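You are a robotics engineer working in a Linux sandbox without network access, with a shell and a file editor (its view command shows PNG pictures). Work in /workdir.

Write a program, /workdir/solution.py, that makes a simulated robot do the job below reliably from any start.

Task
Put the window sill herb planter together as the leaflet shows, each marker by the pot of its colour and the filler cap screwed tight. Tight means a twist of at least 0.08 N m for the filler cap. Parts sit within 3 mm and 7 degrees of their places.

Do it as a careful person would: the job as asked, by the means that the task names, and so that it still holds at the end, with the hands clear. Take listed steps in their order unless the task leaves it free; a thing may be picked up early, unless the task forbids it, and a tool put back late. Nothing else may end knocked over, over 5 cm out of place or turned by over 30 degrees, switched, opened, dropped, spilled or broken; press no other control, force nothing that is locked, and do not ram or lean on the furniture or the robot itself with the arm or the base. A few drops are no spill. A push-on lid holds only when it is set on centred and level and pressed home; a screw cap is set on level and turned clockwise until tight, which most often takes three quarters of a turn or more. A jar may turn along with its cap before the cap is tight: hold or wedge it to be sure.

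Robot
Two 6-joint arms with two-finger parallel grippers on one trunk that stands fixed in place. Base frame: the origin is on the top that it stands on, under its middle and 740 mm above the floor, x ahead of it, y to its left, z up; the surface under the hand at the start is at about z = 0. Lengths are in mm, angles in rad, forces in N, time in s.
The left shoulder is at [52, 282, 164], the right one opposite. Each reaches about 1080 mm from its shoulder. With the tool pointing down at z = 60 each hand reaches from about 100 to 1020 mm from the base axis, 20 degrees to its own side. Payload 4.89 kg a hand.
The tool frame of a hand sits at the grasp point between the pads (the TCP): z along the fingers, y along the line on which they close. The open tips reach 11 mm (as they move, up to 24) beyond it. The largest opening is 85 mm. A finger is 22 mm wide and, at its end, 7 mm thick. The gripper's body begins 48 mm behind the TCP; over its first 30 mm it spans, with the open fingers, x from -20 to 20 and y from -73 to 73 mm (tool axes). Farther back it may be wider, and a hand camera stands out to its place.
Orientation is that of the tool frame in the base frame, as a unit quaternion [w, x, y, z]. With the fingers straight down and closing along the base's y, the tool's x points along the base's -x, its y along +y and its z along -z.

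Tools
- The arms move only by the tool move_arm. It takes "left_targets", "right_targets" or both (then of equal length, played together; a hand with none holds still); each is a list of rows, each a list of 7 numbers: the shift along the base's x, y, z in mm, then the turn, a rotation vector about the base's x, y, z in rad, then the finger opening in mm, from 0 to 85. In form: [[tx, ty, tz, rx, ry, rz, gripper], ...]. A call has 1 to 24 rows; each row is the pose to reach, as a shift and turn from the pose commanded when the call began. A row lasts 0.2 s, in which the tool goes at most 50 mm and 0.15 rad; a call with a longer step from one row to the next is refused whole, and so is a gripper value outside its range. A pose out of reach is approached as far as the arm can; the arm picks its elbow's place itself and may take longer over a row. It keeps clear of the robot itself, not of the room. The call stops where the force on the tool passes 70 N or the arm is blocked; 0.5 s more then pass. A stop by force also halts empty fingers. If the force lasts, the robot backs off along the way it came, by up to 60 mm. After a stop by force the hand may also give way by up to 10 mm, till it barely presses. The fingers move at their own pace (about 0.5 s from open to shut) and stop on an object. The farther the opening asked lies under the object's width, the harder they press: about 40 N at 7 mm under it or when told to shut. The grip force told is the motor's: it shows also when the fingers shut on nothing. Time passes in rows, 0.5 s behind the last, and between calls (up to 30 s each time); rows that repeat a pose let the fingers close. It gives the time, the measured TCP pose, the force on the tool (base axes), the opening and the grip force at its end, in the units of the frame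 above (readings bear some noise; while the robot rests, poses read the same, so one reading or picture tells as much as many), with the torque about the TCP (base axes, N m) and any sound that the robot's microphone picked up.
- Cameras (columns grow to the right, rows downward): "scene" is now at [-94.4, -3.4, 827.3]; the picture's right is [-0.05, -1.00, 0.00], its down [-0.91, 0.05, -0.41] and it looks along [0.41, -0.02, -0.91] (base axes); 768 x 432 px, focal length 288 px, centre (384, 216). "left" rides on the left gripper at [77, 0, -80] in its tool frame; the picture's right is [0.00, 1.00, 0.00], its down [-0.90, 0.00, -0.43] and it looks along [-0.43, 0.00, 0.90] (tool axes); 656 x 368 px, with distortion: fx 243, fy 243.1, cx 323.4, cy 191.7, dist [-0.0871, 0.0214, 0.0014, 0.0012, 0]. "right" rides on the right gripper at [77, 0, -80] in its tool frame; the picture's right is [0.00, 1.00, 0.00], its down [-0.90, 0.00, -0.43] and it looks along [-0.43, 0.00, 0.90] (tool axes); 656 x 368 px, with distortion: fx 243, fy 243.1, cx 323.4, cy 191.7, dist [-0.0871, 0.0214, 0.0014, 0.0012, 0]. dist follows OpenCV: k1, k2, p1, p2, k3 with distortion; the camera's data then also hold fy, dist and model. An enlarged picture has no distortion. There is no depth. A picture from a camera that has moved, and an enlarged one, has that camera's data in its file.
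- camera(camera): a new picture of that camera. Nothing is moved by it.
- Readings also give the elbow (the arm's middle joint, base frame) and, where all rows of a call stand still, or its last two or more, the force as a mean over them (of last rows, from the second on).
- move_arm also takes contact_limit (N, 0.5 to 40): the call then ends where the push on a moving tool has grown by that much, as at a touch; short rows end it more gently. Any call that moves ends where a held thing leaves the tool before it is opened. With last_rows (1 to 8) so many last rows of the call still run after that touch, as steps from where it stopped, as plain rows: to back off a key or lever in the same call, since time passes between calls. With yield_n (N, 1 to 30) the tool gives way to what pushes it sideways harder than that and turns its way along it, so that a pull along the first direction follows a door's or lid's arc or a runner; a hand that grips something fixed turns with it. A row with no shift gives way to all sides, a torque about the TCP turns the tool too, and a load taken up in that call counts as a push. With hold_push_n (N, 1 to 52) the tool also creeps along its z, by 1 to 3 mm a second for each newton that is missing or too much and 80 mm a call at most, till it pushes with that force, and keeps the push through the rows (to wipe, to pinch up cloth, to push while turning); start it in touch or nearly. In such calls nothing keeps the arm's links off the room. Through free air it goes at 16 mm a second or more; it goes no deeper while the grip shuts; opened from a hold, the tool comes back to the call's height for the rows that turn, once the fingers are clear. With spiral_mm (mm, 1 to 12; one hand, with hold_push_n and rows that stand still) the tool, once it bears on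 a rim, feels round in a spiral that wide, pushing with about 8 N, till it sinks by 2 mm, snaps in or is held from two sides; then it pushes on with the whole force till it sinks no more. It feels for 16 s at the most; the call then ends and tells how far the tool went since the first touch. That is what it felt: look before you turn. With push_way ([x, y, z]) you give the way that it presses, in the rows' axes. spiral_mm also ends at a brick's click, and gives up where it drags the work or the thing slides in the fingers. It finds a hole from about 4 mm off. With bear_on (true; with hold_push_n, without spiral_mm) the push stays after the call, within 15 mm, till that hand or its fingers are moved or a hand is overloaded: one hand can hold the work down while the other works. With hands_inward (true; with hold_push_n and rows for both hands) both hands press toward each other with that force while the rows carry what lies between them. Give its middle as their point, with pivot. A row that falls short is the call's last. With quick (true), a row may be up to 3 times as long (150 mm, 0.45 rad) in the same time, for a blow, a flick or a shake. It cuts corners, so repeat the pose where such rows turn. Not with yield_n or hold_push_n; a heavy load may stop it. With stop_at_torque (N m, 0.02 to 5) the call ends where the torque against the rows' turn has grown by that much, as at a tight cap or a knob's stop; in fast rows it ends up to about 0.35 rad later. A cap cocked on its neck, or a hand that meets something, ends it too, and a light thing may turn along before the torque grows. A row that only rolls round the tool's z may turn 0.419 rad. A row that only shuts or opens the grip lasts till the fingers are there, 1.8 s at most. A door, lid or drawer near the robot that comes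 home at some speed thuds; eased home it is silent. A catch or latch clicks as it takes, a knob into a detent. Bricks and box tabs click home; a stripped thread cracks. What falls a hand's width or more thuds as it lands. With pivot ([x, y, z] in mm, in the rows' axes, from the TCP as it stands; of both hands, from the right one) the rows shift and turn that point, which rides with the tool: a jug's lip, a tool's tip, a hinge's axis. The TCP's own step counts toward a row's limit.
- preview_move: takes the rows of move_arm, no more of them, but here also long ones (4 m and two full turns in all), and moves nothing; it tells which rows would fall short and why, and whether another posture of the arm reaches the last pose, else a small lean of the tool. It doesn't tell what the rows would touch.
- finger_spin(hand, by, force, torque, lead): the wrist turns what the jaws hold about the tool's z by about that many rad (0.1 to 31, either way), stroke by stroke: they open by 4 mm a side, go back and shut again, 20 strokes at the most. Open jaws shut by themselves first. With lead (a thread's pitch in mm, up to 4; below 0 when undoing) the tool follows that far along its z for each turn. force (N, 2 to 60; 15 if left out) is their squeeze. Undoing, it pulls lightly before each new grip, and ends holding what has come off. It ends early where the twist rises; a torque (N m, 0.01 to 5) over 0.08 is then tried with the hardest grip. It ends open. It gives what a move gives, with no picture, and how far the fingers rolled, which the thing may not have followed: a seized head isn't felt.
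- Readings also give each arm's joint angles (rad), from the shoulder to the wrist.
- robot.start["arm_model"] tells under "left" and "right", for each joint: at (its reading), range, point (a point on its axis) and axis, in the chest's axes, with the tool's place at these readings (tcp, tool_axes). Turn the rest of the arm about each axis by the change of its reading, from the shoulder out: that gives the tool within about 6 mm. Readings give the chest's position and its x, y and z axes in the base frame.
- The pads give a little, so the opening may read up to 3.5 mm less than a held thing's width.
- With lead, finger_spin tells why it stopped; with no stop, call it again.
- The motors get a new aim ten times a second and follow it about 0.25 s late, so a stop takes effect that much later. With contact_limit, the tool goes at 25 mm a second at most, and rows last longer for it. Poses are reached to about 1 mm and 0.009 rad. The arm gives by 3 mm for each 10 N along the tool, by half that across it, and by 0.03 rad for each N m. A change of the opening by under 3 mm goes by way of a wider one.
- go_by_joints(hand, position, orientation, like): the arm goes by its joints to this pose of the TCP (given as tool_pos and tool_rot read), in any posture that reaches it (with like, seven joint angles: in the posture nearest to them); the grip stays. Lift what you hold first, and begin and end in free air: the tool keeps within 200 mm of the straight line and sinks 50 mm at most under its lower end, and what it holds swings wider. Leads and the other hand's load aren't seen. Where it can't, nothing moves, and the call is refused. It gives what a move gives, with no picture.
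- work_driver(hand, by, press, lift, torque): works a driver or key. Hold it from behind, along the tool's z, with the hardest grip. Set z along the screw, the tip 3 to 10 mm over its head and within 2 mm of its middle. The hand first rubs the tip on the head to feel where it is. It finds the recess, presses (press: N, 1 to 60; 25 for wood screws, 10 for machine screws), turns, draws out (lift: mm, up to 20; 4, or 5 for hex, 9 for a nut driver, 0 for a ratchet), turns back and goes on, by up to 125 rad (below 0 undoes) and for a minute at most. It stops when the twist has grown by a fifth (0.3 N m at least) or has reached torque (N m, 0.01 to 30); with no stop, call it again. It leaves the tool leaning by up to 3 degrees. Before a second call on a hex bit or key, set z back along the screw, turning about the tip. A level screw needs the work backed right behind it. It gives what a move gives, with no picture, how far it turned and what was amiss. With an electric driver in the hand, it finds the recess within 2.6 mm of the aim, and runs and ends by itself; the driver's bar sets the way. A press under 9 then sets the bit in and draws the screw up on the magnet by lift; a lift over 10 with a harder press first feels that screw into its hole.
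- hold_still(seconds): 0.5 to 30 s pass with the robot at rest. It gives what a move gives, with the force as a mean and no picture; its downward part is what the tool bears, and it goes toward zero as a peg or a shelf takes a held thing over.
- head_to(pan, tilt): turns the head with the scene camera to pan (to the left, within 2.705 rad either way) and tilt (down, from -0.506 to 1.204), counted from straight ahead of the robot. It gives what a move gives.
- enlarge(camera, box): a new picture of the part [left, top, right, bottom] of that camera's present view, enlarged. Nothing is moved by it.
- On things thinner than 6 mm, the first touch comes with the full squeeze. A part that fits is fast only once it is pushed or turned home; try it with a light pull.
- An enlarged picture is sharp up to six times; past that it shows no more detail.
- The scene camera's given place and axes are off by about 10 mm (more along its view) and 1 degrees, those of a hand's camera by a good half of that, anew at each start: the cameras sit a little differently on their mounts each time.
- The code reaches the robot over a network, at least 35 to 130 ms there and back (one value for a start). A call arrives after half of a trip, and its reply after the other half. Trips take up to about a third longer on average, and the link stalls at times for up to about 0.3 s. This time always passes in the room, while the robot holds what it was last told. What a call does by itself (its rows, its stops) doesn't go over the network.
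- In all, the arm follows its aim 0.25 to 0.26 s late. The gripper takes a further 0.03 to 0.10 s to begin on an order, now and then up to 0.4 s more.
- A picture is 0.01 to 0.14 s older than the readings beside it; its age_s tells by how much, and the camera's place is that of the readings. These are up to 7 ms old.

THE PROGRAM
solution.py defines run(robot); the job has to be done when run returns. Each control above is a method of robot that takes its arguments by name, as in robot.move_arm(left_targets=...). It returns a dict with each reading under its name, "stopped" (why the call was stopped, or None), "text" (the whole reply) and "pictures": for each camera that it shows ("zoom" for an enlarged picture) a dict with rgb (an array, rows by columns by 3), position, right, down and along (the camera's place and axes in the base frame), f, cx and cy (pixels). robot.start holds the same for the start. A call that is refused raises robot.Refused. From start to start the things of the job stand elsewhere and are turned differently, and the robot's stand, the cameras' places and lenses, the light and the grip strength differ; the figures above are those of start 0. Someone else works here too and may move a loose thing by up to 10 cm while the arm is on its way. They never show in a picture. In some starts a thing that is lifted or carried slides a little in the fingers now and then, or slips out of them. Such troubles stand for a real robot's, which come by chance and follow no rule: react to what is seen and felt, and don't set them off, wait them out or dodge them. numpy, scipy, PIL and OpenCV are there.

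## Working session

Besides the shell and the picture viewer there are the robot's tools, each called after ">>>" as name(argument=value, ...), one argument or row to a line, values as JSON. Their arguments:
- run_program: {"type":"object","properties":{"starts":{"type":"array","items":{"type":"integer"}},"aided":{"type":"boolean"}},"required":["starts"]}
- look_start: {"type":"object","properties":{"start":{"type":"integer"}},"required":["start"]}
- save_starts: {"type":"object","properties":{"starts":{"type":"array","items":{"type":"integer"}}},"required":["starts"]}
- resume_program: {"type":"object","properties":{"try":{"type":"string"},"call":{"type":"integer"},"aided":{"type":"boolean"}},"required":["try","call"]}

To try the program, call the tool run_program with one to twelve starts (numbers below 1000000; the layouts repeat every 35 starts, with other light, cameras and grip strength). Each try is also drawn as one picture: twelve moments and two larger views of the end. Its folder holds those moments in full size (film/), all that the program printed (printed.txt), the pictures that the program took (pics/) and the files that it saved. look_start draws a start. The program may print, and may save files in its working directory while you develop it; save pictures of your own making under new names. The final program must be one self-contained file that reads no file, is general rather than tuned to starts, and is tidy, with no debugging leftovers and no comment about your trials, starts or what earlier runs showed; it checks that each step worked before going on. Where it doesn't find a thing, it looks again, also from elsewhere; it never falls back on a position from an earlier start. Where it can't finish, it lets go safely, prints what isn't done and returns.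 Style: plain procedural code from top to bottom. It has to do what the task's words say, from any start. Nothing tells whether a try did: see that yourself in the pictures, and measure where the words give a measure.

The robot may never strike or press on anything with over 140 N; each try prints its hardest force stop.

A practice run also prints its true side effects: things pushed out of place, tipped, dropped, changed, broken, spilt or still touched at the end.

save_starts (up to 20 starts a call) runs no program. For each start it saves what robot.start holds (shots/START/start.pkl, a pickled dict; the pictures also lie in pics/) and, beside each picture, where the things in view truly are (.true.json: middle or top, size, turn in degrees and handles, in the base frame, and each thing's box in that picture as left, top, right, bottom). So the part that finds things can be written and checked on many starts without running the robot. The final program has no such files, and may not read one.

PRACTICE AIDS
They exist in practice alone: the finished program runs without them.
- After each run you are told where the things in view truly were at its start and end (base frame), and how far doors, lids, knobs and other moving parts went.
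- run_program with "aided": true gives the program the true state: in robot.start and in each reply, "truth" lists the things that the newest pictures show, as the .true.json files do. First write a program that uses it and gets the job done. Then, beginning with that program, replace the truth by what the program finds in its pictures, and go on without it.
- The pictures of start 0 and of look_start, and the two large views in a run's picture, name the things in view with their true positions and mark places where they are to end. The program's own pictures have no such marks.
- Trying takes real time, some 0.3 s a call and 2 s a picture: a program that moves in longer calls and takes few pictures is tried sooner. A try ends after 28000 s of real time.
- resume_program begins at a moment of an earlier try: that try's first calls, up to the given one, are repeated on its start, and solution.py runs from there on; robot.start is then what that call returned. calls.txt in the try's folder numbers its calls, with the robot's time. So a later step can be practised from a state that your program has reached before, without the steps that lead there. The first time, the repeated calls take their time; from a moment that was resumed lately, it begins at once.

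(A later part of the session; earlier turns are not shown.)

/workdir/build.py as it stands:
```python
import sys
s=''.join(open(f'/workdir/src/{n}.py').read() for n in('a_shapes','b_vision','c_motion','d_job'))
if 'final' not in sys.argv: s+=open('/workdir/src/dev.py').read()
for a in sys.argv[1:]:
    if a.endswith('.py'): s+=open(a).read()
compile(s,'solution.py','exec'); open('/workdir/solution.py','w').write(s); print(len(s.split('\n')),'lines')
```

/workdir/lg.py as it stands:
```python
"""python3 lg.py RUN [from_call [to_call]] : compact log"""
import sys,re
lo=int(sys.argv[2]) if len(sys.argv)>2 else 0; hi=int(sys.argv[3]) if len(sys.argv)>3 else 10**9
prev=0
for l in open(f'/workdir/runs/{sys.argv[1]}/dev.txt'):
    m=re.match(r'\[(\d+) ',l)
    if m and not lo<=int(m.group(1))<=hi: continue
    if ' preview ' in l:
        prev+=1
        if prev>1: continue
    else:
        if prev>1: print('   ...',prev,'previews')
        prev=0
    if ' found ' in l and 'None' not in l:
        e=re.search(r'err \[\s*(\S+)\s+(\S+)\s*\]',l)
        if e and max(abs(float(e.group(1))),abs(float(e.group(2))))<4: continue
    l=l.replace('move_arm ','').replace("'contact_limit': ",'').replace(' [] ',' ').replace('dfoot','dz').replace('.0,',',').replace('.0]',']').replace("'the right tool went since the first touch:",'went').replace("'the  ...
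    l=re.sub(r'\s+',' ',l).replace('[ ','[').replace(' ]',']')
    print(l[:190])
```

>>> run_program(
  starts=[88,89,90,91,92,93,94,95,96,97],
  aided=true,
)

```text
start 88: the program ran to its end; ended at 597 s after 517 calls; force stops 0; side effects: none; picture: runs/050_start88/film.png
truly, at the start (base frame, mm): planter trough middle [386.0, -77.0, 33.0], turned -90.0 degrees; planter lid middle [189.0, -238.0, 13.0], turned -85.0 degrees; wick cup middle [206.0, 223.0, 30.0], turned 104.0 degrees; basil pot middle [335.0, 280.0, 51.0], turned -118.0 degrees; basil marker middle [328.0, -382.0, 30.0], turned -87.0 degrees; wick cup middle [224.0, 111.0, 30.0], turned -4.0 degrees; sage pot middle [465.0, 135.0, 51.0], turned -173.0 degrees; sage marker middle [331.0, -437.0, 30.0], turned -87.0 degrees; wick cup middle [342.0, 136.0, 30.0], turned 81.0 degrees; chives pot middle [424.0, 252.0, 54.0], turned 124.0 degrees; chives marker middle [325.0, -328.0, 30.0], turned -87.0 degrees; gauge tube middle [386.0, -344.0, 49.0], turned -87.0 degrees; float stick middle [390.0, -414.0, 56.0], turned -87.0 degrees; filler cap middle [291.0, -196.0, 8.0], turned 113.0 degrees; leaflet middle [562.0, -129.0, 133.0], turned -92.0 degrees; door panel middle [296.0, 447.0, 74.0], turned -90.0 degrees
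truly, at the end (base frame, mm): planter trough middle [386.0, -78.0, 33.0], turned -90.0 degrees; planter lid middle [386.0, -77.0, 72.0], turned -90.0 degrees; wick cup middle [396.0, -123.0, 57.0], turned -19.0 degrees; basil pot middle [397.0, 28.0, 87.0], turned -126.0 degrees; basil marker middle [352.0, 29.0, 74.0], turned -90.0 degrees; wick cup middle [397.0, 28.0, 57.0], turned -19.0 degrees; sage pot middle [396.0, -48.0, 87.0], turned 164.0 degrees; sage marker middle [352.0, -47.0, 74.0], turned -90.0 degrees; wick cup middle [395.0, -48.0, 57.0], turned 52.0 degrees; chives pot middle [396.0, -123.0, 90.0], turned 74.0 degrees; chives marker middle [352.0, -123.0, 74.0], turned -89.0 degrees; gauge tube middle [413.0, -190.0, 60.0], turned -53.0 degrees; float stick middle [412.0, -190.0, 72.0], turned -58.0 degrees; filler cap middle [368.0, -190.0, 80.0], turned 103.0 degrees; door panel middle [296.0, 447.0, 74.0], turned -90.0 degrees; parts holder middle [357.0, -382.0, 14.0], turned -87.0 degrees
The planter is put together.

start 89: the program ran to its end; ended at 595 s after 468 calls; force stops 0; side effects: none; picture: runs/050_start89/film.png
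truly, at the start (base frame, mm): planter trough middle [409.0, -68.0, 33.0], turned -91.0 degrees; planter lid middle [268.0, -73.0, 13.0], turned 93.0 degrees; wick cup middle [138.0, 127.0, 30.0], turned -121.0 degrees; basil pot middle [269.0, 302.0, 51.0], turned 119.0 degrees; basil marker middle [348.0, -359.0, 30.0], turned -63.0 degrees; wick cup middle [138.0, -40.0, 30.0], turned 12.0 degrees; sage pot middle [293.0, 127.0, 51.0], turned 34.0 degrees; sage marker middle [373.0, -408.0, 30.0], turned -63.0 degrees; wick cup middle [481.0, 397.0, 30.0], turned 128.0 degrees; chives pot middle [522.0, 156.0, 54.0], turned -152.0 degrees; chives marker middle [323.0, -311.0, 30.0], turned -63.0 degrees; gauge tube middle [385.0, -301.0, 49.0], turned -63.0 degrees; float stick middle [417.0, -363.0, 56.0], turned -63.0 degrees; filler cap middle [182.0, -337.0, 8.0], turned -165.0 degrees; leaflet middle [578.0, -134.0, 133.0], turned -90.0 degrees; door panel middle [296.0, 447.0, 74.0], turned -90.0 degrees
truly, at the end (base frame, mm): planter trough middle [409.0, -69.0, 33.0], turned -91.0 degrees; planter lid middle [410.0, -68.0, 72.0], turned -91.0 degrees; wick cup middle [420.0, 38.0, 57.0], turned -121.0 degrees; basil pot middle [421.0, 37.0, 87.0], turned 32.0 degrees; basil marker middle [377.0, 37.0, 74.0], turned -90.0 degrees; wick cup middle [421.0, -39.0, 57.0], turned 25.0 degrees; sage pot middle [420.0, -38.0, 87.0], turned 26.0 degrees; sage marker middle [376.0, -39.0, 74.0], turned -90.0 degrees; wick cup middle [419.0, -115.0, 57.0], turned 25.0 degrees; chives pot middle [419.0, -115.0, 90.0], turned 178.0 degrees; chives marker middle [375.0, -114.0, 74.0], turned -90.0 degrees; gauge tube middle [434.0, -182.0, 60.0], turned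 -55.0 degrees; float stick middle [433.0, -181.0, 72.0], turned -58.0 degrees; filler cap middle [391.0, -181.0, 80.0], turned 102.0 degrees; door panel middle [296.0, 447.0, 74.0], turned -90.0 degrees; panel holder middle [261.0, 447.0, 14.0], turned -90.0 degrees
The planter is put together.

start 90: the program ran to its end; ended at 614 s after 486 calls; force stops 0; side effects: none; picture: runs/050_start90/film.png
truly, at the start (base frame, mm): planter trough middle [415.0, -37.0, 33.0], turned -85.0 degrees; planter lid middle [165.0, 4.0, 13.0], turned 109.0 degrees; wick cup middle [511.0, 380.0, 30.0], turned -50.0 degrees; basil pot middle [152.0, 294.0, 51.0], turned -82.0 degrees; basil marker middle [379.0, -333.0, 30.0], turned -87.0 degrees; wick cup middle [325.0, 283.0, 30.0], turned -9.0 degrees; sage pot middle [429.0, 166.0, 51.0], turned 165.0 degrees; sage marker middle [381.0, -388.0, 30.0], turned -87.0 degrees; wick cup middle [417.0, 335.0, 30.0], turned -34.0 degrees; chives pot middle [316.0, 166.0, 54.0], turned -80.0 degrees; chives marker middle [376.0, -278.0, 30.0], turned -87.0 degrees; gauge tube middle [437.0, -295.0, 49.0], turned -87.0 degrees; float stick middle [440.0, -365.0, 56.0], turned -87.0 degrees; filler cap middle [185.0, -269.0, 8.0], turned 97.0 degrees; leaflet middle [601.0, 6.0, 133.0], turned -91.0 degrees; parts holder middle [409.0, -331.0, 14.0], turned -87.0 degrees
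truly, at the end (base frame, mm): planter trough middle [415.0, -38.0, 33.0], turned -85.0 degrees; planter lid middle [414.0, -37.0, 72.0], turned -85.0 degrees; wick cup middle [428.0, -82.0, 57.0], turned -161.0 degrees; basil pot middle [416.0, 68.0, 87.0], turned 32.0 degrees; basil marker middle [372.0, 66.0, 74.0], turned -85.0 degrees; wick cup middle [416.0, 68.0, 57.0], turned -55.0 degrees; sage pot middle [422.0, -8.0, 87.0], turned -170.0 degrees; sage marker middle [378.0, -10.0, 74.0], turned -85.0 degrees; wick cup middle [422.0, -7.0, 57.0], turned -107.0 degrees; chives pot middle [428.0, -83.0, 90.0], turned -90.0 degrees; chives marker middle [384.0, -86.0, 74.0], turned -86.0 degrees; gauge tube middle [450.0, -148.0, 60.0], turned -41.0 degrees; float stick middle [449.0, -148.0, 72.0], turned -76.0 degrees; filler cap middle [406.0, -152.0, 80.0], turned 7.0 degrees; door panel middle [296.0, 497.0, 74.0], turned -90.0 degrees; panel holder middle [261.0, 497.0, 14.0], turned -90.0 degrees
The planter is put together.

start 91: the program ran to its end; ended at 551 s after 456 calls; force stops 0; side effects: none; picture: runs/050_start91/film.png
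truly, at the start (base frame, mm): planter trough middle [418.0, -35.0, 33.0], turned -91.0 degrees; planter lid middle [208.0, -82.0, 13.0], turned 56.0 degrees; wick cup middle [222.0, 207.0, 30.0], turned -138.0 degrees; basil pot middle [523.0, 360.0, 51.0], turned 80.0 degrees; basil marker middle [402.0, -330.0, 30.0], turned -83.0 degrees; wick cup middle [405.0, 353.0, 30.0], turned 158.0 degrees; sage pot middle [383.0, 174.0, 51.0], turned 168.0 degrees; sage marker middle [408.0, -385.0, 30.0], turned -83.0 degrees; wick cup middle [289.0, 374.0, 30.0], turned 172.0 degrees; chives pot middle [307.0, 215.0, 54.0], turned 92.0 degrees; chives marker middle [396.0, -276.0, 30.0], turned -83.0 degrees; gauge tube middle [458.0, -289.0, 49.0], turned -83.0 degrees; float stick middle [466.0, -358.0, 56.0], turned -83.0 degrees; filler cap middle [304.0, -359.0, 8.0], turned 10.0 degrees; leaflet middle [622.0, -14.0, 133.0], turned -93.0 degrees; parts holder middle [432.0, -327.0, 14.0], turned -83.0 degrees
truly, at the end (base frame, mm): planter trough middle [418.0, -35.0, 33.0], turned -91.0 degrees; planter lid middle [417.0, -35.0, 72.0], turned -91.0 degrees; wick cup middle [429.0, 70.0, 57.0], turned -160.0 degrees; basil pot middle [429.0, 70.0, 87.0], turned 73.0 degrees; basil marker middle [385.0, 72.0, 74.0], turned -91.0 degrees; wick cup middle [427.0, -81.0, 57.0], turned 107.0 degrees; sage pot middle [427.0, -6.0, 87.0], turned -170.0 degrees; sage marker middle [384.0, -4.0, 74.0], turned -91.0 degrees; wick cup middle [427.0, -5.0, 57.0], turned 1.0 degrees; chives pot middle [427.0, -81.0, 90.0], turned 55.0 degrees; chives marker middle [383.0, -80.0, 74.0], turned -91.0 degrees; gauge tube middle [441.0, -148.0, 60.0], turned -58.0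 degrees; float stick middle [441.0, -149.0, 72.0], turned -78.0 degrees; filler cap middle [397.0, -148.0, 80.0], turned 27.0 degrees; door panel middle [296.0, 497.0, 74.0], turned -90.0 degrees; name plate middle [221.0, 497.0, 33.0], turned -90.0 degrees
The planter is put together.

start 92: the program ran to its end; ended at 730 s after 608 calls; force stops 0; side effects: none; picture: runs/050_start92/film.png
truly, at the start (base frame, mm): planter trough middle [407.0, -34.0, 33.0], turned -80.0 degrees; planter lid middle [222.0, -52.0, 13.0], turned 102.0 degrees; wick cup middle [537.0, 289.0, 30.0], turned 134.0 degrees; basil pot middle [438.0, 448.0, 51.0], turned -6.0 degrees; basil marker middle [351.0, -303.0, 30.0], turned -84.0 degrees; wick cup middle [49.0, 256.0, 30.0], turned 99.0 degrees; sage pot middle [375.0, 189.0, 51.0], turned -20.0 degrees; sage marker middle [356.0, -358.0, 30.0], turned -84.0 degrees; wick cup middle [231.0, 204.0, 30.0], turned 31.0 degrees; chives pot middle [349.0, 304.0, 54.0], turned 131.0 degrees; chives marker middle [345.0, -248.0, 30.0], turned -84.0 degrees; gauge tube middle [407.0, -262.0, 49.0], turned -84.0 degrees; float stick middle [414.0, -332.0, 56.0], turned -84.0 degrees; filler cap middle [71.0, -202.0, 8.0], turned -176.0 degrees; leaflet middle [602.0, -7.0, 133.0], turned -92.0 degrees; door panel middle [296.0, 497.0, 74.0], turned -90.0 degrees
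truly, at the end (base frame, mm): planter trough middle [408.0, -34.0, 33.0], turned -80.0 degrees; planter lid middle [408.0, -33.0, 72.0], turned -80.0 degrees; wick cup middle [426.0, -76.0, 57.0], turned 70.0 degrees; basil pot middle [400.0, 73.0, 87.0], turned -31.0 degrees; basil marker middle [357.0, 66.0, 74.0], turned -80.0 degrees; wick cup middle [400.0, 73.0, 57.0], turned -108.0 degrees; sage pot middle [412.0, -3.0, 87.0], turned -33.0 degrees; sage marker middle [370.0, -9.0, 74.0], turned -80.0 degrees; wick cup middle [413.0, -2.0, 57.0], turned 17.0 degrees; chives pot middle [425.0, -76.0, 90.0], turned 88.0 degrees; chives marker middle [383.0, -84.0, 74.0], turned -80.0 degrees; gauge tube middle [454.0, -140.0, 60.0], turned -114.0 degrees; float stick middle [453.0, -140.0, 72.0], turned -74.0 degrees; filler cap middle [410.0, -148.0, 80.0], turned -100.0 degrees; door panel middle [296.0, 497.0, 74.0], turned -90.0 degrees; panel holder middle [261.0, 497.0, 14.0], turned -90.0 degrees
cup: the cup is no longer where it was seen
The planter is put together.

start 93: the program ran to its end; ended at 617 s after 478 calls; force stops 0; side effects: none; picture: runs/050_start93/film.png
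truly, at the start (base frame, mm): planter trough middle [407.0, -35.0, 33.0], turned -91.0 degrees; planter lid middle [148.0, -12.0, 13.0], turned -84.0 degrees; wick cup middle [431.0, 333.0, 30.0], turned 20.0 degrees; basil pot middle [250.0, 345.0, 51.0], turned 108.0 degrees; basil marker middle [363.0, -318.0, 30.0], turned -100.0 degrees; wick cup middle [517.0, 341.0, 30.0], turned 135.0 degrees; sage pot middle [471.0, 163.0, 51.0], turned 161.0 degrees; sage marker middle [353.0, -372.0, 30.0], turned -100.0 degrees; wick cup middle [37.0, 233.0, 30.0], turned -175.0 degrees; chives pot middle [272.0, 196.0, 54.0], turned -148.0 degrees; chives marker middle [372.0, -264.0, 30.0], turned -100.0 degrees; gauge tube middle [428.0, -294.0, 49.0], turned -100.0 degrees; float stick middle [416.0, -363.0, 56.0], turned -100.0 degrees; filler cap middle [254.0, -234.0, 8.0], turned -93.0 degrees; leaflet middle [577.0, -107.0, 133.0], turned -90.0 degrees; parts holder middle [392.0, -323.0, 14.0], turned -100.0 degrees
truly, at the end (base frame, mm): planter trough middle [407.0, -35.0, 33.0], turned -91.0 degrees; planter lid middle [407.0, -35.0, 72.0], turned -91.0 degrees; wick cup middle [417.0, -6.0, 57.0], turned -46.0 degrees; basil pot middle [420.0, 71.0, 87.0], turned 172.0 degrees; basil marker middle [375.0, 72.0, 74.0], turned -91.0 degrees; wick cup middle [415.0, -81.0, 57.0], turned 70.0 degrees; sage pot middle [418.0, -6.0, 87.0], turned 79.0 degrees; sage marker middle [373.0, -5.0, 74.0], turned -92.0 degrees; wick cup middle [420.0, 71.0, 57.0], turned -46.0 degrees; chives pot middle [415.0, -81.0, 90.0], turned -176.0 degrees; chives marker middle [372.0, -81.0, 74.0], turned -91.0 degrees; gauge tube middle [431.0, -150.0, 60.0], turned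 -138.0 degrees; float stick middle [430.0, -150.0, 72.0], turned -96.0 degrees; filler cap middle [386.0, -148.0, 80.0], turned -105.0 degrees; door panel middle [296.0, 497.0, 74.0], turned -90.0 degrees; name plate middle [221.0, 497.0, 33.0], turned -90.0 degrees
The planter is put together.

start 94: the program ran to its end; ended at 664 s after 508 calls; force stops 0; side effects: none; picture: runs/050_start94/film.png
truly, at the start (base frame, mm): planter trough middle [357.0, 3.0, 33.0], turned -82.0 degrees; planter lid middle [160.0, -90.0, 13.0], turned -111.0 degrees; wick cup middle [201.0, 328.0, 30.0], turned 0.0 degrees; basil pot middle [359.0, 372.0, 51.0], turned -125.0 degrees; basil marker middle [367.0, -326.0, 30.0], turned -85.0 degrees; wick cup middle [551.0, 304.0, 30.0], turned 135.0 degrees; sage pot middle [487.0, 201.0, 51.0], turned 131.0 degrees; sage marker middle [371.0, -380.0, 30.0], turned -85.0 degrees; wick cup middle [260.0, 230.0, 30.0], turned -22.0 degrees; chives pot middle [340.0, 251.0, 54.0], turned -161.0 degrees; chives marker middle [362.0, -271.0, 30.0], turned -85.0 degrees; gauge tube middle [424.0, -286.0, 49.0], turned -85.0 degrees; float stick middle [430.0, -355.0, 56.0], turned -85.0 degrees; filler cap middle [284.0, -390.0, 8.0], turned 22.0 degrees; leaflet middle [579.0, -78.0, 133.0], turned -92.0 degrees; door panel middle [296.0, 497.0, 74.0], turned -90.0 degrees
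truly, at the end (base frame, mm): planter trough middle [357.0, 3.0, 33.0], turned -82.0 degrees; planter lid middle [357.0, 3.0, 72.0], turned -83.0 degrees; wick cup middle [354.0, 109.0, 57.0], turned 67.0 degrees; basil pot middle [354.0, 109.0, 87.0], turned -121.0 degrees; basil marker middle [310.0, 104.0, 74.0], turned -82.0 degrees; wick cup middle [374.0, -41.0, 57.0], turned 113.0 degrees; sage pot middle [364.0, 35.0, 87.0], turned 108.0 degrees; sage marker middle [320.0, 29.0, 74.0], turned -82.0 degrees; wick cup middle [363.0, 34.0, 57.0], turned -48.0 degrees; chives pot middle [373.0, -41.0, 90.0], turned 163.0 degrees; chives marker middle [330.0, -47.0, 74.0], turned -82.0 degrees; gauge tube middle [398.0, -105.0, 60.0], turned -37.0 degrees; float stick middle [398.0, -105.0, 72.0], turned -72.0 degrees; filler cap middle [354.0, -111.0, 80.0], turned 55.0 degrees; door panel middle [296.0, 497.0, 74.0], turned -90.0 degrees; name plate middle [221.0, 497.0, 33.0], turned -90.0 degrees
cup: the cup is no longer where it was seen
The planter is put together.

start 95: the program ran to its end; ended at 643 s after 492 calls; force stops 0; side effects: none; picture: runs/050_start95/film.png
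truly, at the start (base frame, mm): planter trough middle [397.0, -15.0, 33.0], turned -108.0 degrees; planter lid middle [176.0, 85.0, 13.0], turned -99.0 degrees; wick cup middle [426.0, 233.0, 30.0], turned -108.0 degrees; basil pot middle [278.0, 356.0, 51.0], turned 6.0 degrees; basil marker middle [375.0, -296.0, 30.0], turned -86.0 degrees; sage pot middle [310.0, 193.0, 51.0], turned -64.0 degrees; sage marker middle [379.0, -351.0, 30.0], turned -86.0 degrees; wick cup middle [457.0, 348.0, 30.0], turned 139.0 degrees; chives pot middle [358.0, 337.0, 54.0], turned 161.0 degrees; chives marker middle [371.0, -241.0, 30.0], turned -86.0 degrees; gauge tube middle [433.0, -257.0, 49.0], turned -86.0 degrees; float stick middle [438.0, -326.0, 56.0], turned -86.0 degrees; filler cap middle [305.0, -226.0, 8.0], turned -152.0 degrees; parts holder middle [405.0, -294.0, 14.0], turned -86.0 degrees; leaflet middle [627.0, 61.0, 133.0], turned -90.0 degrees; door panel middle [296.0, 497.0, 74.0], turned -90.0 degrees
truly, at the end (base frame, mm): planter trough middle [399.0, -16.0, 33.0], turned -109.0 degrees; planter lid middle [398.0, -16.0, 72.0], turned -109.0 degrees; wick cup middle [393.0, -63.0, 57.0], turned -146.0 degrees; basil pot middle [441.0, 82.0, 87.0], turned 142.0 degrees; basil marker middle [400.0, 95.0, 74.0], turned -108.0 degrees; wick cup middle [441.0, 81.0, 57.0], turned 71.0 degrees; sage pot middle [417.0, 9.0, 87.0], turned -117.0 degrees; sage marker middle [376.0, 23.0, 74.0], turned -109.0 degrees; wick cup middle [417.0, 9.0, 57.0], turned 19.0 degrees; chives pot middle [393.0, -62.0, 90.0], turned 82.0 degrees; chives marker middle [351.0, -49.0, 74.0], turned -109.0 degrees; gauge tube middle [385.0, -131.0, 60.0], turned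 -145.0 degrees; float stick middle [385.0, -132.0, 72.0], turned -89.0 degrees; filler cap middle [345.0, -118.0, 80.0], turned -131.0 degrees; door panel middle [296.0, 497.0, 74.0], turned -90.0 degrees; panel holder middle [261.0, 497.0, 14.0], turned -90.0 degrees
The planter is put together.

start 96: the program ran to its end; ended at 597 s after 470 calls; force stops 0; side effects: none; picture: runs/050_start96/film.png
truly, at the start (base frame, mm): planter trough middle [413.0, -37.0, 33.0], turned -88.0 degrees; planter lid middle [197.0, -7.0, 13.0], turned 73.0 degrees; wick cup middle [206.0, 230.0, 30.0], turned 148.0 degrees; basil pot middle [410.0, 359.0, 51.0], turned 118.0 degrees; basil marker middle [442.0, -334.0, 30.0], turned -78.0 degrees; wick cup middle [314.0, 267.0, 30.0], turned 167.0 degrees; sage pot middle [395.0, 228.0, 51.0], turned -42.0 degrees; sage marker middle [454.0, -388.0, 30.0], turned -78.0 degrees; wick cup middle [79.0, 227.0, 30.0], turned -134.0 degrees; chives pot middle [492.0, 280.0, 54.0], turned 154.0 degrees; chives marker middle [431.0, -280.0, 30.0], turned -78.0 degrees; gauge tube middle [494.0, -288.0, 49.0], turned -78.0 degrees; float stick middle [508.0, -356.0, 56.0], turned -78.0 degrees; filler cap middle [262.0, -220.0, 8.0], turned 115.0 degrees; leaflet middle [623.0, 3.0, 133.0], turned -92.0 degrees; parts holder middle [472.0, -328.0, 14.0], turned -78.0 degrees
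truly, at the end (base frame, mm): planter trough middle [413.0, -37.0, 33.0], turned -88.0 degrees; planter lid middle [413.0, -38.0, 72.0], turned -88.0 degrees; wick cup middle [422.0, -8.0, 57.0], turned 34.0 degrees; basil pot middle [420.0, 69.0, 87.0], turned 116.0 degrees; basil marker middle [375.0, 67.0, 74.0], turned -88.0 degrees; wick cup middle [425.0, -84.0, 57.0], turned 139.0 degrees; sage pot middle [423.0, -8.0, 87.0], turned -69.0 degrees; sage marker middle [378.0, -9.0, 74.0], turned -88.0 degrees; wick cup middle [419.0, 69.0, 57.0], turned 15.0 degrees; chives pot middle [425.0, -85.0, 90.0], turned 113.0 degrees; chives marker middle [381.0, -85.0, 74.0], turned -88.0 degrees; gauge tube middle [444.0, -149.0, 60.0], turned -48.0 degrees; float stick middle [443.0, -149.0, 72.0], turned -69.0 degrees; filler cap middle [399.0, -151.0, 80.0], turned 107.0 degrees; door panel middle [296.0, 497.0, 74.0], turned -90.0 degrees; panel holder middle [261.0, 497.0, 14.0], turned -90.0 degrees
The planter is put together.

start 97: the program ran to its end; ended at 658 s after 517 calls; force stops 0; side effects: none; picture: runs/050_start97/film.png
truly, at the start (base frame, mm): planter trough middle [418.0, -23.0, 33.0], turned -93.0 degrees; planter lid middle [272.0, -68.0, 13.0], turned 95.0 degrees; wick cup middle [141.0, 133.0, 30.0], turned -10.0 degrees; basil pot middle [287.0, 342.0, 51.0], turned 130.0 degrees; basil marker middle [319.0, -337.0, 30.0], turned -79.0 degrees; sage pot middle [241.0, 171.0, 51.0], turned -143.0 degrees; sage marker middle [329.0, -391.0, 30.0], turned -79.0 degrees; wick cup middle [331.0, 252.0, 30.0], turned 21.0 degrees; chives pot middle [455.0, 185.0, 54.0], turned -121.0 degrees; chives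 marker middle [309.0, -283.0, 30.0], turned -79.0 degrees; gauge tube middle [372.0, -292.0, 49.0], turned -79.0 degrees; float stick middle [385.0, -361.0, 56.0], turned -79.0 degrees; filler cap middle [129.0, -255.0, 8.0], turned 55.0 degrees; leaflet middle [621.0, 94.0, 133.0], turned -89.0 degrees; parts holder middle [349.0, -332.0, 14.0], turned -79.0 degrees; leaflet middle [505.0, 722.0, 133.0], turned -90.0 degrees
truly, at the end (base frame, mm): planter trough middle [418.0, -23.0, 33.0], turned -93.0 degrees; planter lid middle [419.0, -24.0, 72.0], turned -93.0 degrees; wick cup middle [434.0, 81.0, 57.0], turned -100.0 degrees; basil pot middle [434.0, 80.0, 87.0], turned 30.0 degrees; basil marker middle [391.0, 83.0, 74.0], turned -93.0 degrees; wick cup middle [430.0, 5.0, 57.0], turned 57.0 degrees; sage pot middle [431.0, 5.0, 87.0], turned -170.0 degrees; sage marker middle [387.0, 8.0, 74.0], turned -93.0 degrees; wick cup middle [426.0, -71.0, 57.0], turned 7.0 degrees; chives pot middle [425.0, -71.0, 90.0], turned -79.0 degrees; chives marker middle [382.0, -68.0, 74.0], turned -93.0 degrees; gauge tube middle [438.0, -138.0, 60.0], turned -60.0 degrees; float stick middle [437.0, -139.0, 72.0], turned -63.0 degrees; filler cap middle [394.0, -136.0, 80.0], turned 4.0 degrees; door panel middle [296.0, 497.0, 74.0], turned -90.0 degrees; name plate middle [221.0, 497.0, 33.0], turned -90.0 degrees
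cup: the cup is no longer where it was seen
The planter is put together.
```

```bash
cd /workdir; python3 an.py 050 | grep -v " found " | sed -E "s/'hold_push_n': 8, 'push_way': \[0, 0, -1\], //" | cut -c1-165; grep -h " mount " runs/050*/dev.txt | awk '{printf "%s ", $5}'; echo; grep -h "finger_spin" runs/050*/dev.txt | grep -v "\[\] $" | tail -3 | cut -c1-500
```

```text
== 050_start88
lid         ... 30 previews
lid      [51 117s] hold lid [0.87] w 30.3 moved [-1.3 0.3 -3.3] err [-0.3 -0.1] dz 0.0 dyaw 0.4 tilt 1.8/2 true [409, -82, 194] # 19 
== 050_start89
== 050_start90
cup      [162 335s] hold cup [0.49, 0.49, 0.58, 0.5, 0.55, 0.18, 0.1, 0.77, 0.33, 0.35, 0.33, 0.59, 0.45, 0.76, 0.3] w 49.9 moved [-2.4 2.7 4.1] err [-1.8 2.4] dz 1.
basil po [227 433s] hold basil pot [0.78] w 45.4 moved [0.7 2.2 -3.8] err [-0.2 0.8] dz -3.6 tilt 1.1/0 true [417, 71, 170] # 64 
== 050_start91
== 050_start92
cup         ... 24 previews
cup      [202 409s] SAY cup: the cup is no longer where it was seen 
cup         ... 45 previews
sage mar [354 687s] hold sage marker [0.96] w 34.0 moved [-0.1 -0.3 -8.6] err [-0.1 0.] dz 0.0 dyaw -0.6 tilt 0.6/0 true [369, -9, 111] # 100 
== 050_start93
cup      [201 400s] hold cup [0.73] w 50.1 moved [-0.9 0.2 0.9] err [-0.4 0.2] dz -0.2 tilt 3.2/3 true [421, 71, 136] # 58 
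== 050_start94
cup      [154 326s] look l cup FAIL [0] moved [0. 0. 0.] err [82.1 -51.7] dz -0.0 tilt 0.0/0 true [468, 354, 30] # 45 
cup      [154 326s] SAY cup: the cup is no longer where it was seen 
== 050_start95
lid      [49 115s] hold lid [0.89] w 31.0 moved [-0.4 0.4 -1.8] err [-0.2 -1.4] dz 0.7 dyaw 0.2 tilt 6.7/7 true [421, -22, 192] # 19 
cup         ... 12 previews
cup      [203 407s] hold cup [0.44, 0.44, 0.45, 0.69, 0.69, 0.34, 0.42, 0.25, 0.69, 0.24, 0.69, 0.69, 0.7, 0.49, 0.7] w 50.0 moved [0.1 0.1 -0.4] err [-0.1 1.7] dz -
basil ma [345 623s] r {'spiral_mm': 4} [399.9 94.6 99.1] w 34.0 [went [0.2, -2.3, 0.2]'
== 050_start96
== 050_start97
cup      [174 344s] look l cup OK [0.58] moved [-0.7 1.5 -0.] err [-0.8 -0.4] dz -0.0 tilt 0.0/0 true [120, 278, 30] # 50 
cup      [184 360s] hold cup [0.55, 0.55, 0.53, 0.54, 0.31, 0.08, 0.09, 0.72, 0.48, 0.38, 0.44, 0.53, 0.54, 0.65, 0.55] w 50.2 moved [-2.5 0.9 1.3] err [-2.3 0.2] dz
cup      [198 380s] look l cup FAIL [0] moved [0. 0. 0.] err [0.9 -66.7] dz -0.0 tilt 0.0/0 true [140, 199, 30] # 57 
cup      [198 380s] SAY cup: the cup is no longer where it was seen 
chives m [325 587s] r {'spiral_mm': 4} [382.5 -67.9 98.5] w 33.9 [went [-0.6, -0.1, -16.7]'
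sage mar [342 611s] hold sage marker [0.96] w 33.8 moved [0.6 -0.3 -3.3] err [1.1 -1.] dz -0.4 dyaw 0.1 tilt 1.0/0 true [388, 8, 120] # 96 
0.87 0.96 0.94 0.94 0.82 0.97 0.95 0.94 0.95 0.95 0.87 0.93 0.98 0.92 0.97 0.94 0.96 0.96 0.96 0.95 
[93 209s]     finger_spin r {'hand': 'right', 'by': 9, 'force': 20, 'torque': 0.15, 'lead': 3} [ 398.3 -151.5   99.9] w 46.8 F [-0.2, 0.1, 0.2] ['fingers rolled: 3.473', 'strokes: 4', 'stopped: the twist at the wrist rose to the torque asked for'] 
[92 169s]     finger_spin r {'hand': 'right', 'by': 9, 'force': 20, 'torque': 0.15, 'lead': 3} [ 393.8 -136.   100.1] w 46.6 F [0.2, -0.8, -1.1] ['fingers rolled: 9.006', 'strokes: 5'] 
[93 207s]     finger_spin r {'hand': 'right', 'by': 9, 'force': 20, 'torque': 0.15, 'lead': 3} [ 393.7 -136.2   99.5] w 46.0 F [0.5, -0.2, 1.0] ['fingers rolled: 3.229', 'strokes: 4', 'stopped: the twist at the wrist rose to the torque asked for'] 
```

```bash
cd /workdir && grep -v preview runs/050_start92/dev.txt | grep -E "cup|SAY|GLANCE|attitude" | cut -c1-190 | head -50
```

```text
[8 13s] GLANCE [('chives pot', array([353. , 295.8])), ('sage pot', array([379.2, 178.8])), ('basil pot', array([431.8, 437.9]))] limits [3.14, 3.14]
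[37 75s]  found cup err [ 2.  -0.9] dfoot -0.0 tilt 0.0/0 true [537.0, 289.0, 30.0]
[37 75s]  found cup err [0.8 0.1] dfoot -0.0 tilt 0.0/0 true [231.0, 204.0, 30.0]
[37 75s]  found cup err [  6.4 286.8] dfoot -0.0 tilt 79.7/0 true [231.0, 204.0, 30.0]
[148 316s] INSTALL cup
[149 322s]  plan cup [539.  288.1   0. ] left (0, 0, 52) yaw 0 lean 0
[151 324s]   look l cup OK [0.82] moved [-0.7  1.4 -0. ] err [1.3 0.6] dfoot -0.0 tilt 0.0/0 true [537.0, 289.0, 30.0] # 44
[154 327s]   look l cup OK [0.83] moved [ 0.1 -0.2 -0. ] err [1.4 0.3] dfoot -0.0 tilt 0.0/0 true [537.0, 289.0, 30.0] # 45
[160 338s]   hold cup [0.86] w 50.3 moved [-0.1  2.1  0.5] err [1.5 0.4] dfoot -0.1 tilt 1.2/0 true [427.0, -77.0, 134.0] # 46
[172 354s]   look l cup OK [0.8] moved [ 0.  -0.3 -1.9] err [1.8 1. ] dfoot -1.1 tilt 0.6/0 true [426.0, -77.0, 57.0] # 49
[172 354s] INSTALL cup
[172 354s]  plan cup [231.8 204.1   0. ] left (0, 0, 52) yaw -22 lean 0
[174 359s]   look l cup OK [0.86] moved [ 0.6  0.4 -0. ] err [1.3 0.4] dfoot -0.0 tilt 0.0/0 true [231.0, 204.0, 30.0] # 50
[176 360s]   look l cup OK [0.87] moved [ 0.1 -0.2 -0. ] err [1.4 0.2] dfoot -0.0 tilt 0.0/0 true [231.0, 204.0, 30.0] # 51
[183 371s]   hold cup [0.84] w 51.3 moved [-0.2  1.5  0.1] err [0.8 0.7] dfoot 0.6 tilt 1.0/0 true [413.0, -1.0, 135.0] # 52
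[193 384s]   look l cup OK [0.74] moved [-0.2  0.3 -2.1] err [2.2 0.7] dfoot -1.3 tilt 0.5/0 true [412.0, -1.0, 57.0] # 55
[193 384s] INSTALL cup
[202 409s]   attitude cup 0.33 err [207.4 230.3] dfoot 54.1 tilt 80.5/0 true [49.0, 256.0, 30.0] # [56, 57, 58]
[202 409s] SAY cup: the cup is no longer where it was seen
[202 409s] INSTALL cup
[217 451s]  found cup err [-4.2  5.3] dfoot -0.0 tilt 79.7/0 true [49.0, 256.0, 30.0]
[228 497s]   attitude cup 0.87 err [0.3 0.4] dfoot -0.6 tilt 1.0/0 true [49.0, 256.0, 30.0] # [65, 66, 67]
[228 497s]  plan cup [ 49.2 255.5  -0.3] left (0, 0, 52) yaw -36 lean 0.44
[230 512s]   look l cup OK [0.84] moved [-0.1 -0.4 -0. ] err [0.2 0. ] dfoot -0.6 tilt 1.0/0 true [49.0, 256.0, 30.0] # 68
[232 513s]   look l cup OK [0.87] moved [-0.2 -0.1 -0. ] err [ 0.  -0.1] dfoot -0.6 tilt 1.0/0 true [49.0, 256.0, 30.0] # 69
[240 527s]   hold cup [0.75] w 50.3 moved [-0.4 -0.1 -2.1] err [1.3 1.4] dfoot -0.8 tilt 1.8/1 true [400.0, 73.0, 131.0] # 70
[251 542s]   look l cup OK [0.7] moved [-0.2  0.3 -1.2] err [1.6 0.5] dfoot -0.5 tilt 0.7/0 true [400.0, 74.0, 57.0] # 73
[386 730s] SAY The planter is put together.
```

```bash
cd /workdir && python3 build.py final && wc -l solution.py && awk 'length>120' solution.py; python3 unused.py | grep -v shadows; grep -n -i -E "debug|dev\b|truth|trial|start [0-9]|earlier run|open\(|pickle|imwrite" solution.py
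```

```text
1642 lines
1641 solution.py
unused top ['run']
439:    trial = dict(part, self=part.get("self", part), pose=part["pose"] if start is None else start)
440:    frame = pose_at(*trial["pose"][:3, 3]) if frame is None else frame
441:    covers, so_far = [cover(trial, shot) for shot in shots], np.zeros(7)
443:        found = [measure_edges(trial, shot, top, span) for shot, top in zip(shots, covers)]
447:        trial["pose"] = frame @ twist(step[:6]) @ inverse(frame) @ trial["pose"]
450:    return trial["pose"], agree / max(sum(f[4] for f in found), 40)
1057:    trials = [dict(part, self=part, pose=pose @ part["socket"]) for part in stock() if part["kind"] != "tube"]
1058:    return pose, np.mean([best_views(trial, shots, [2, 2, 0, 0, 0, 0], reach=3.5)[1] for trial in trials])
```

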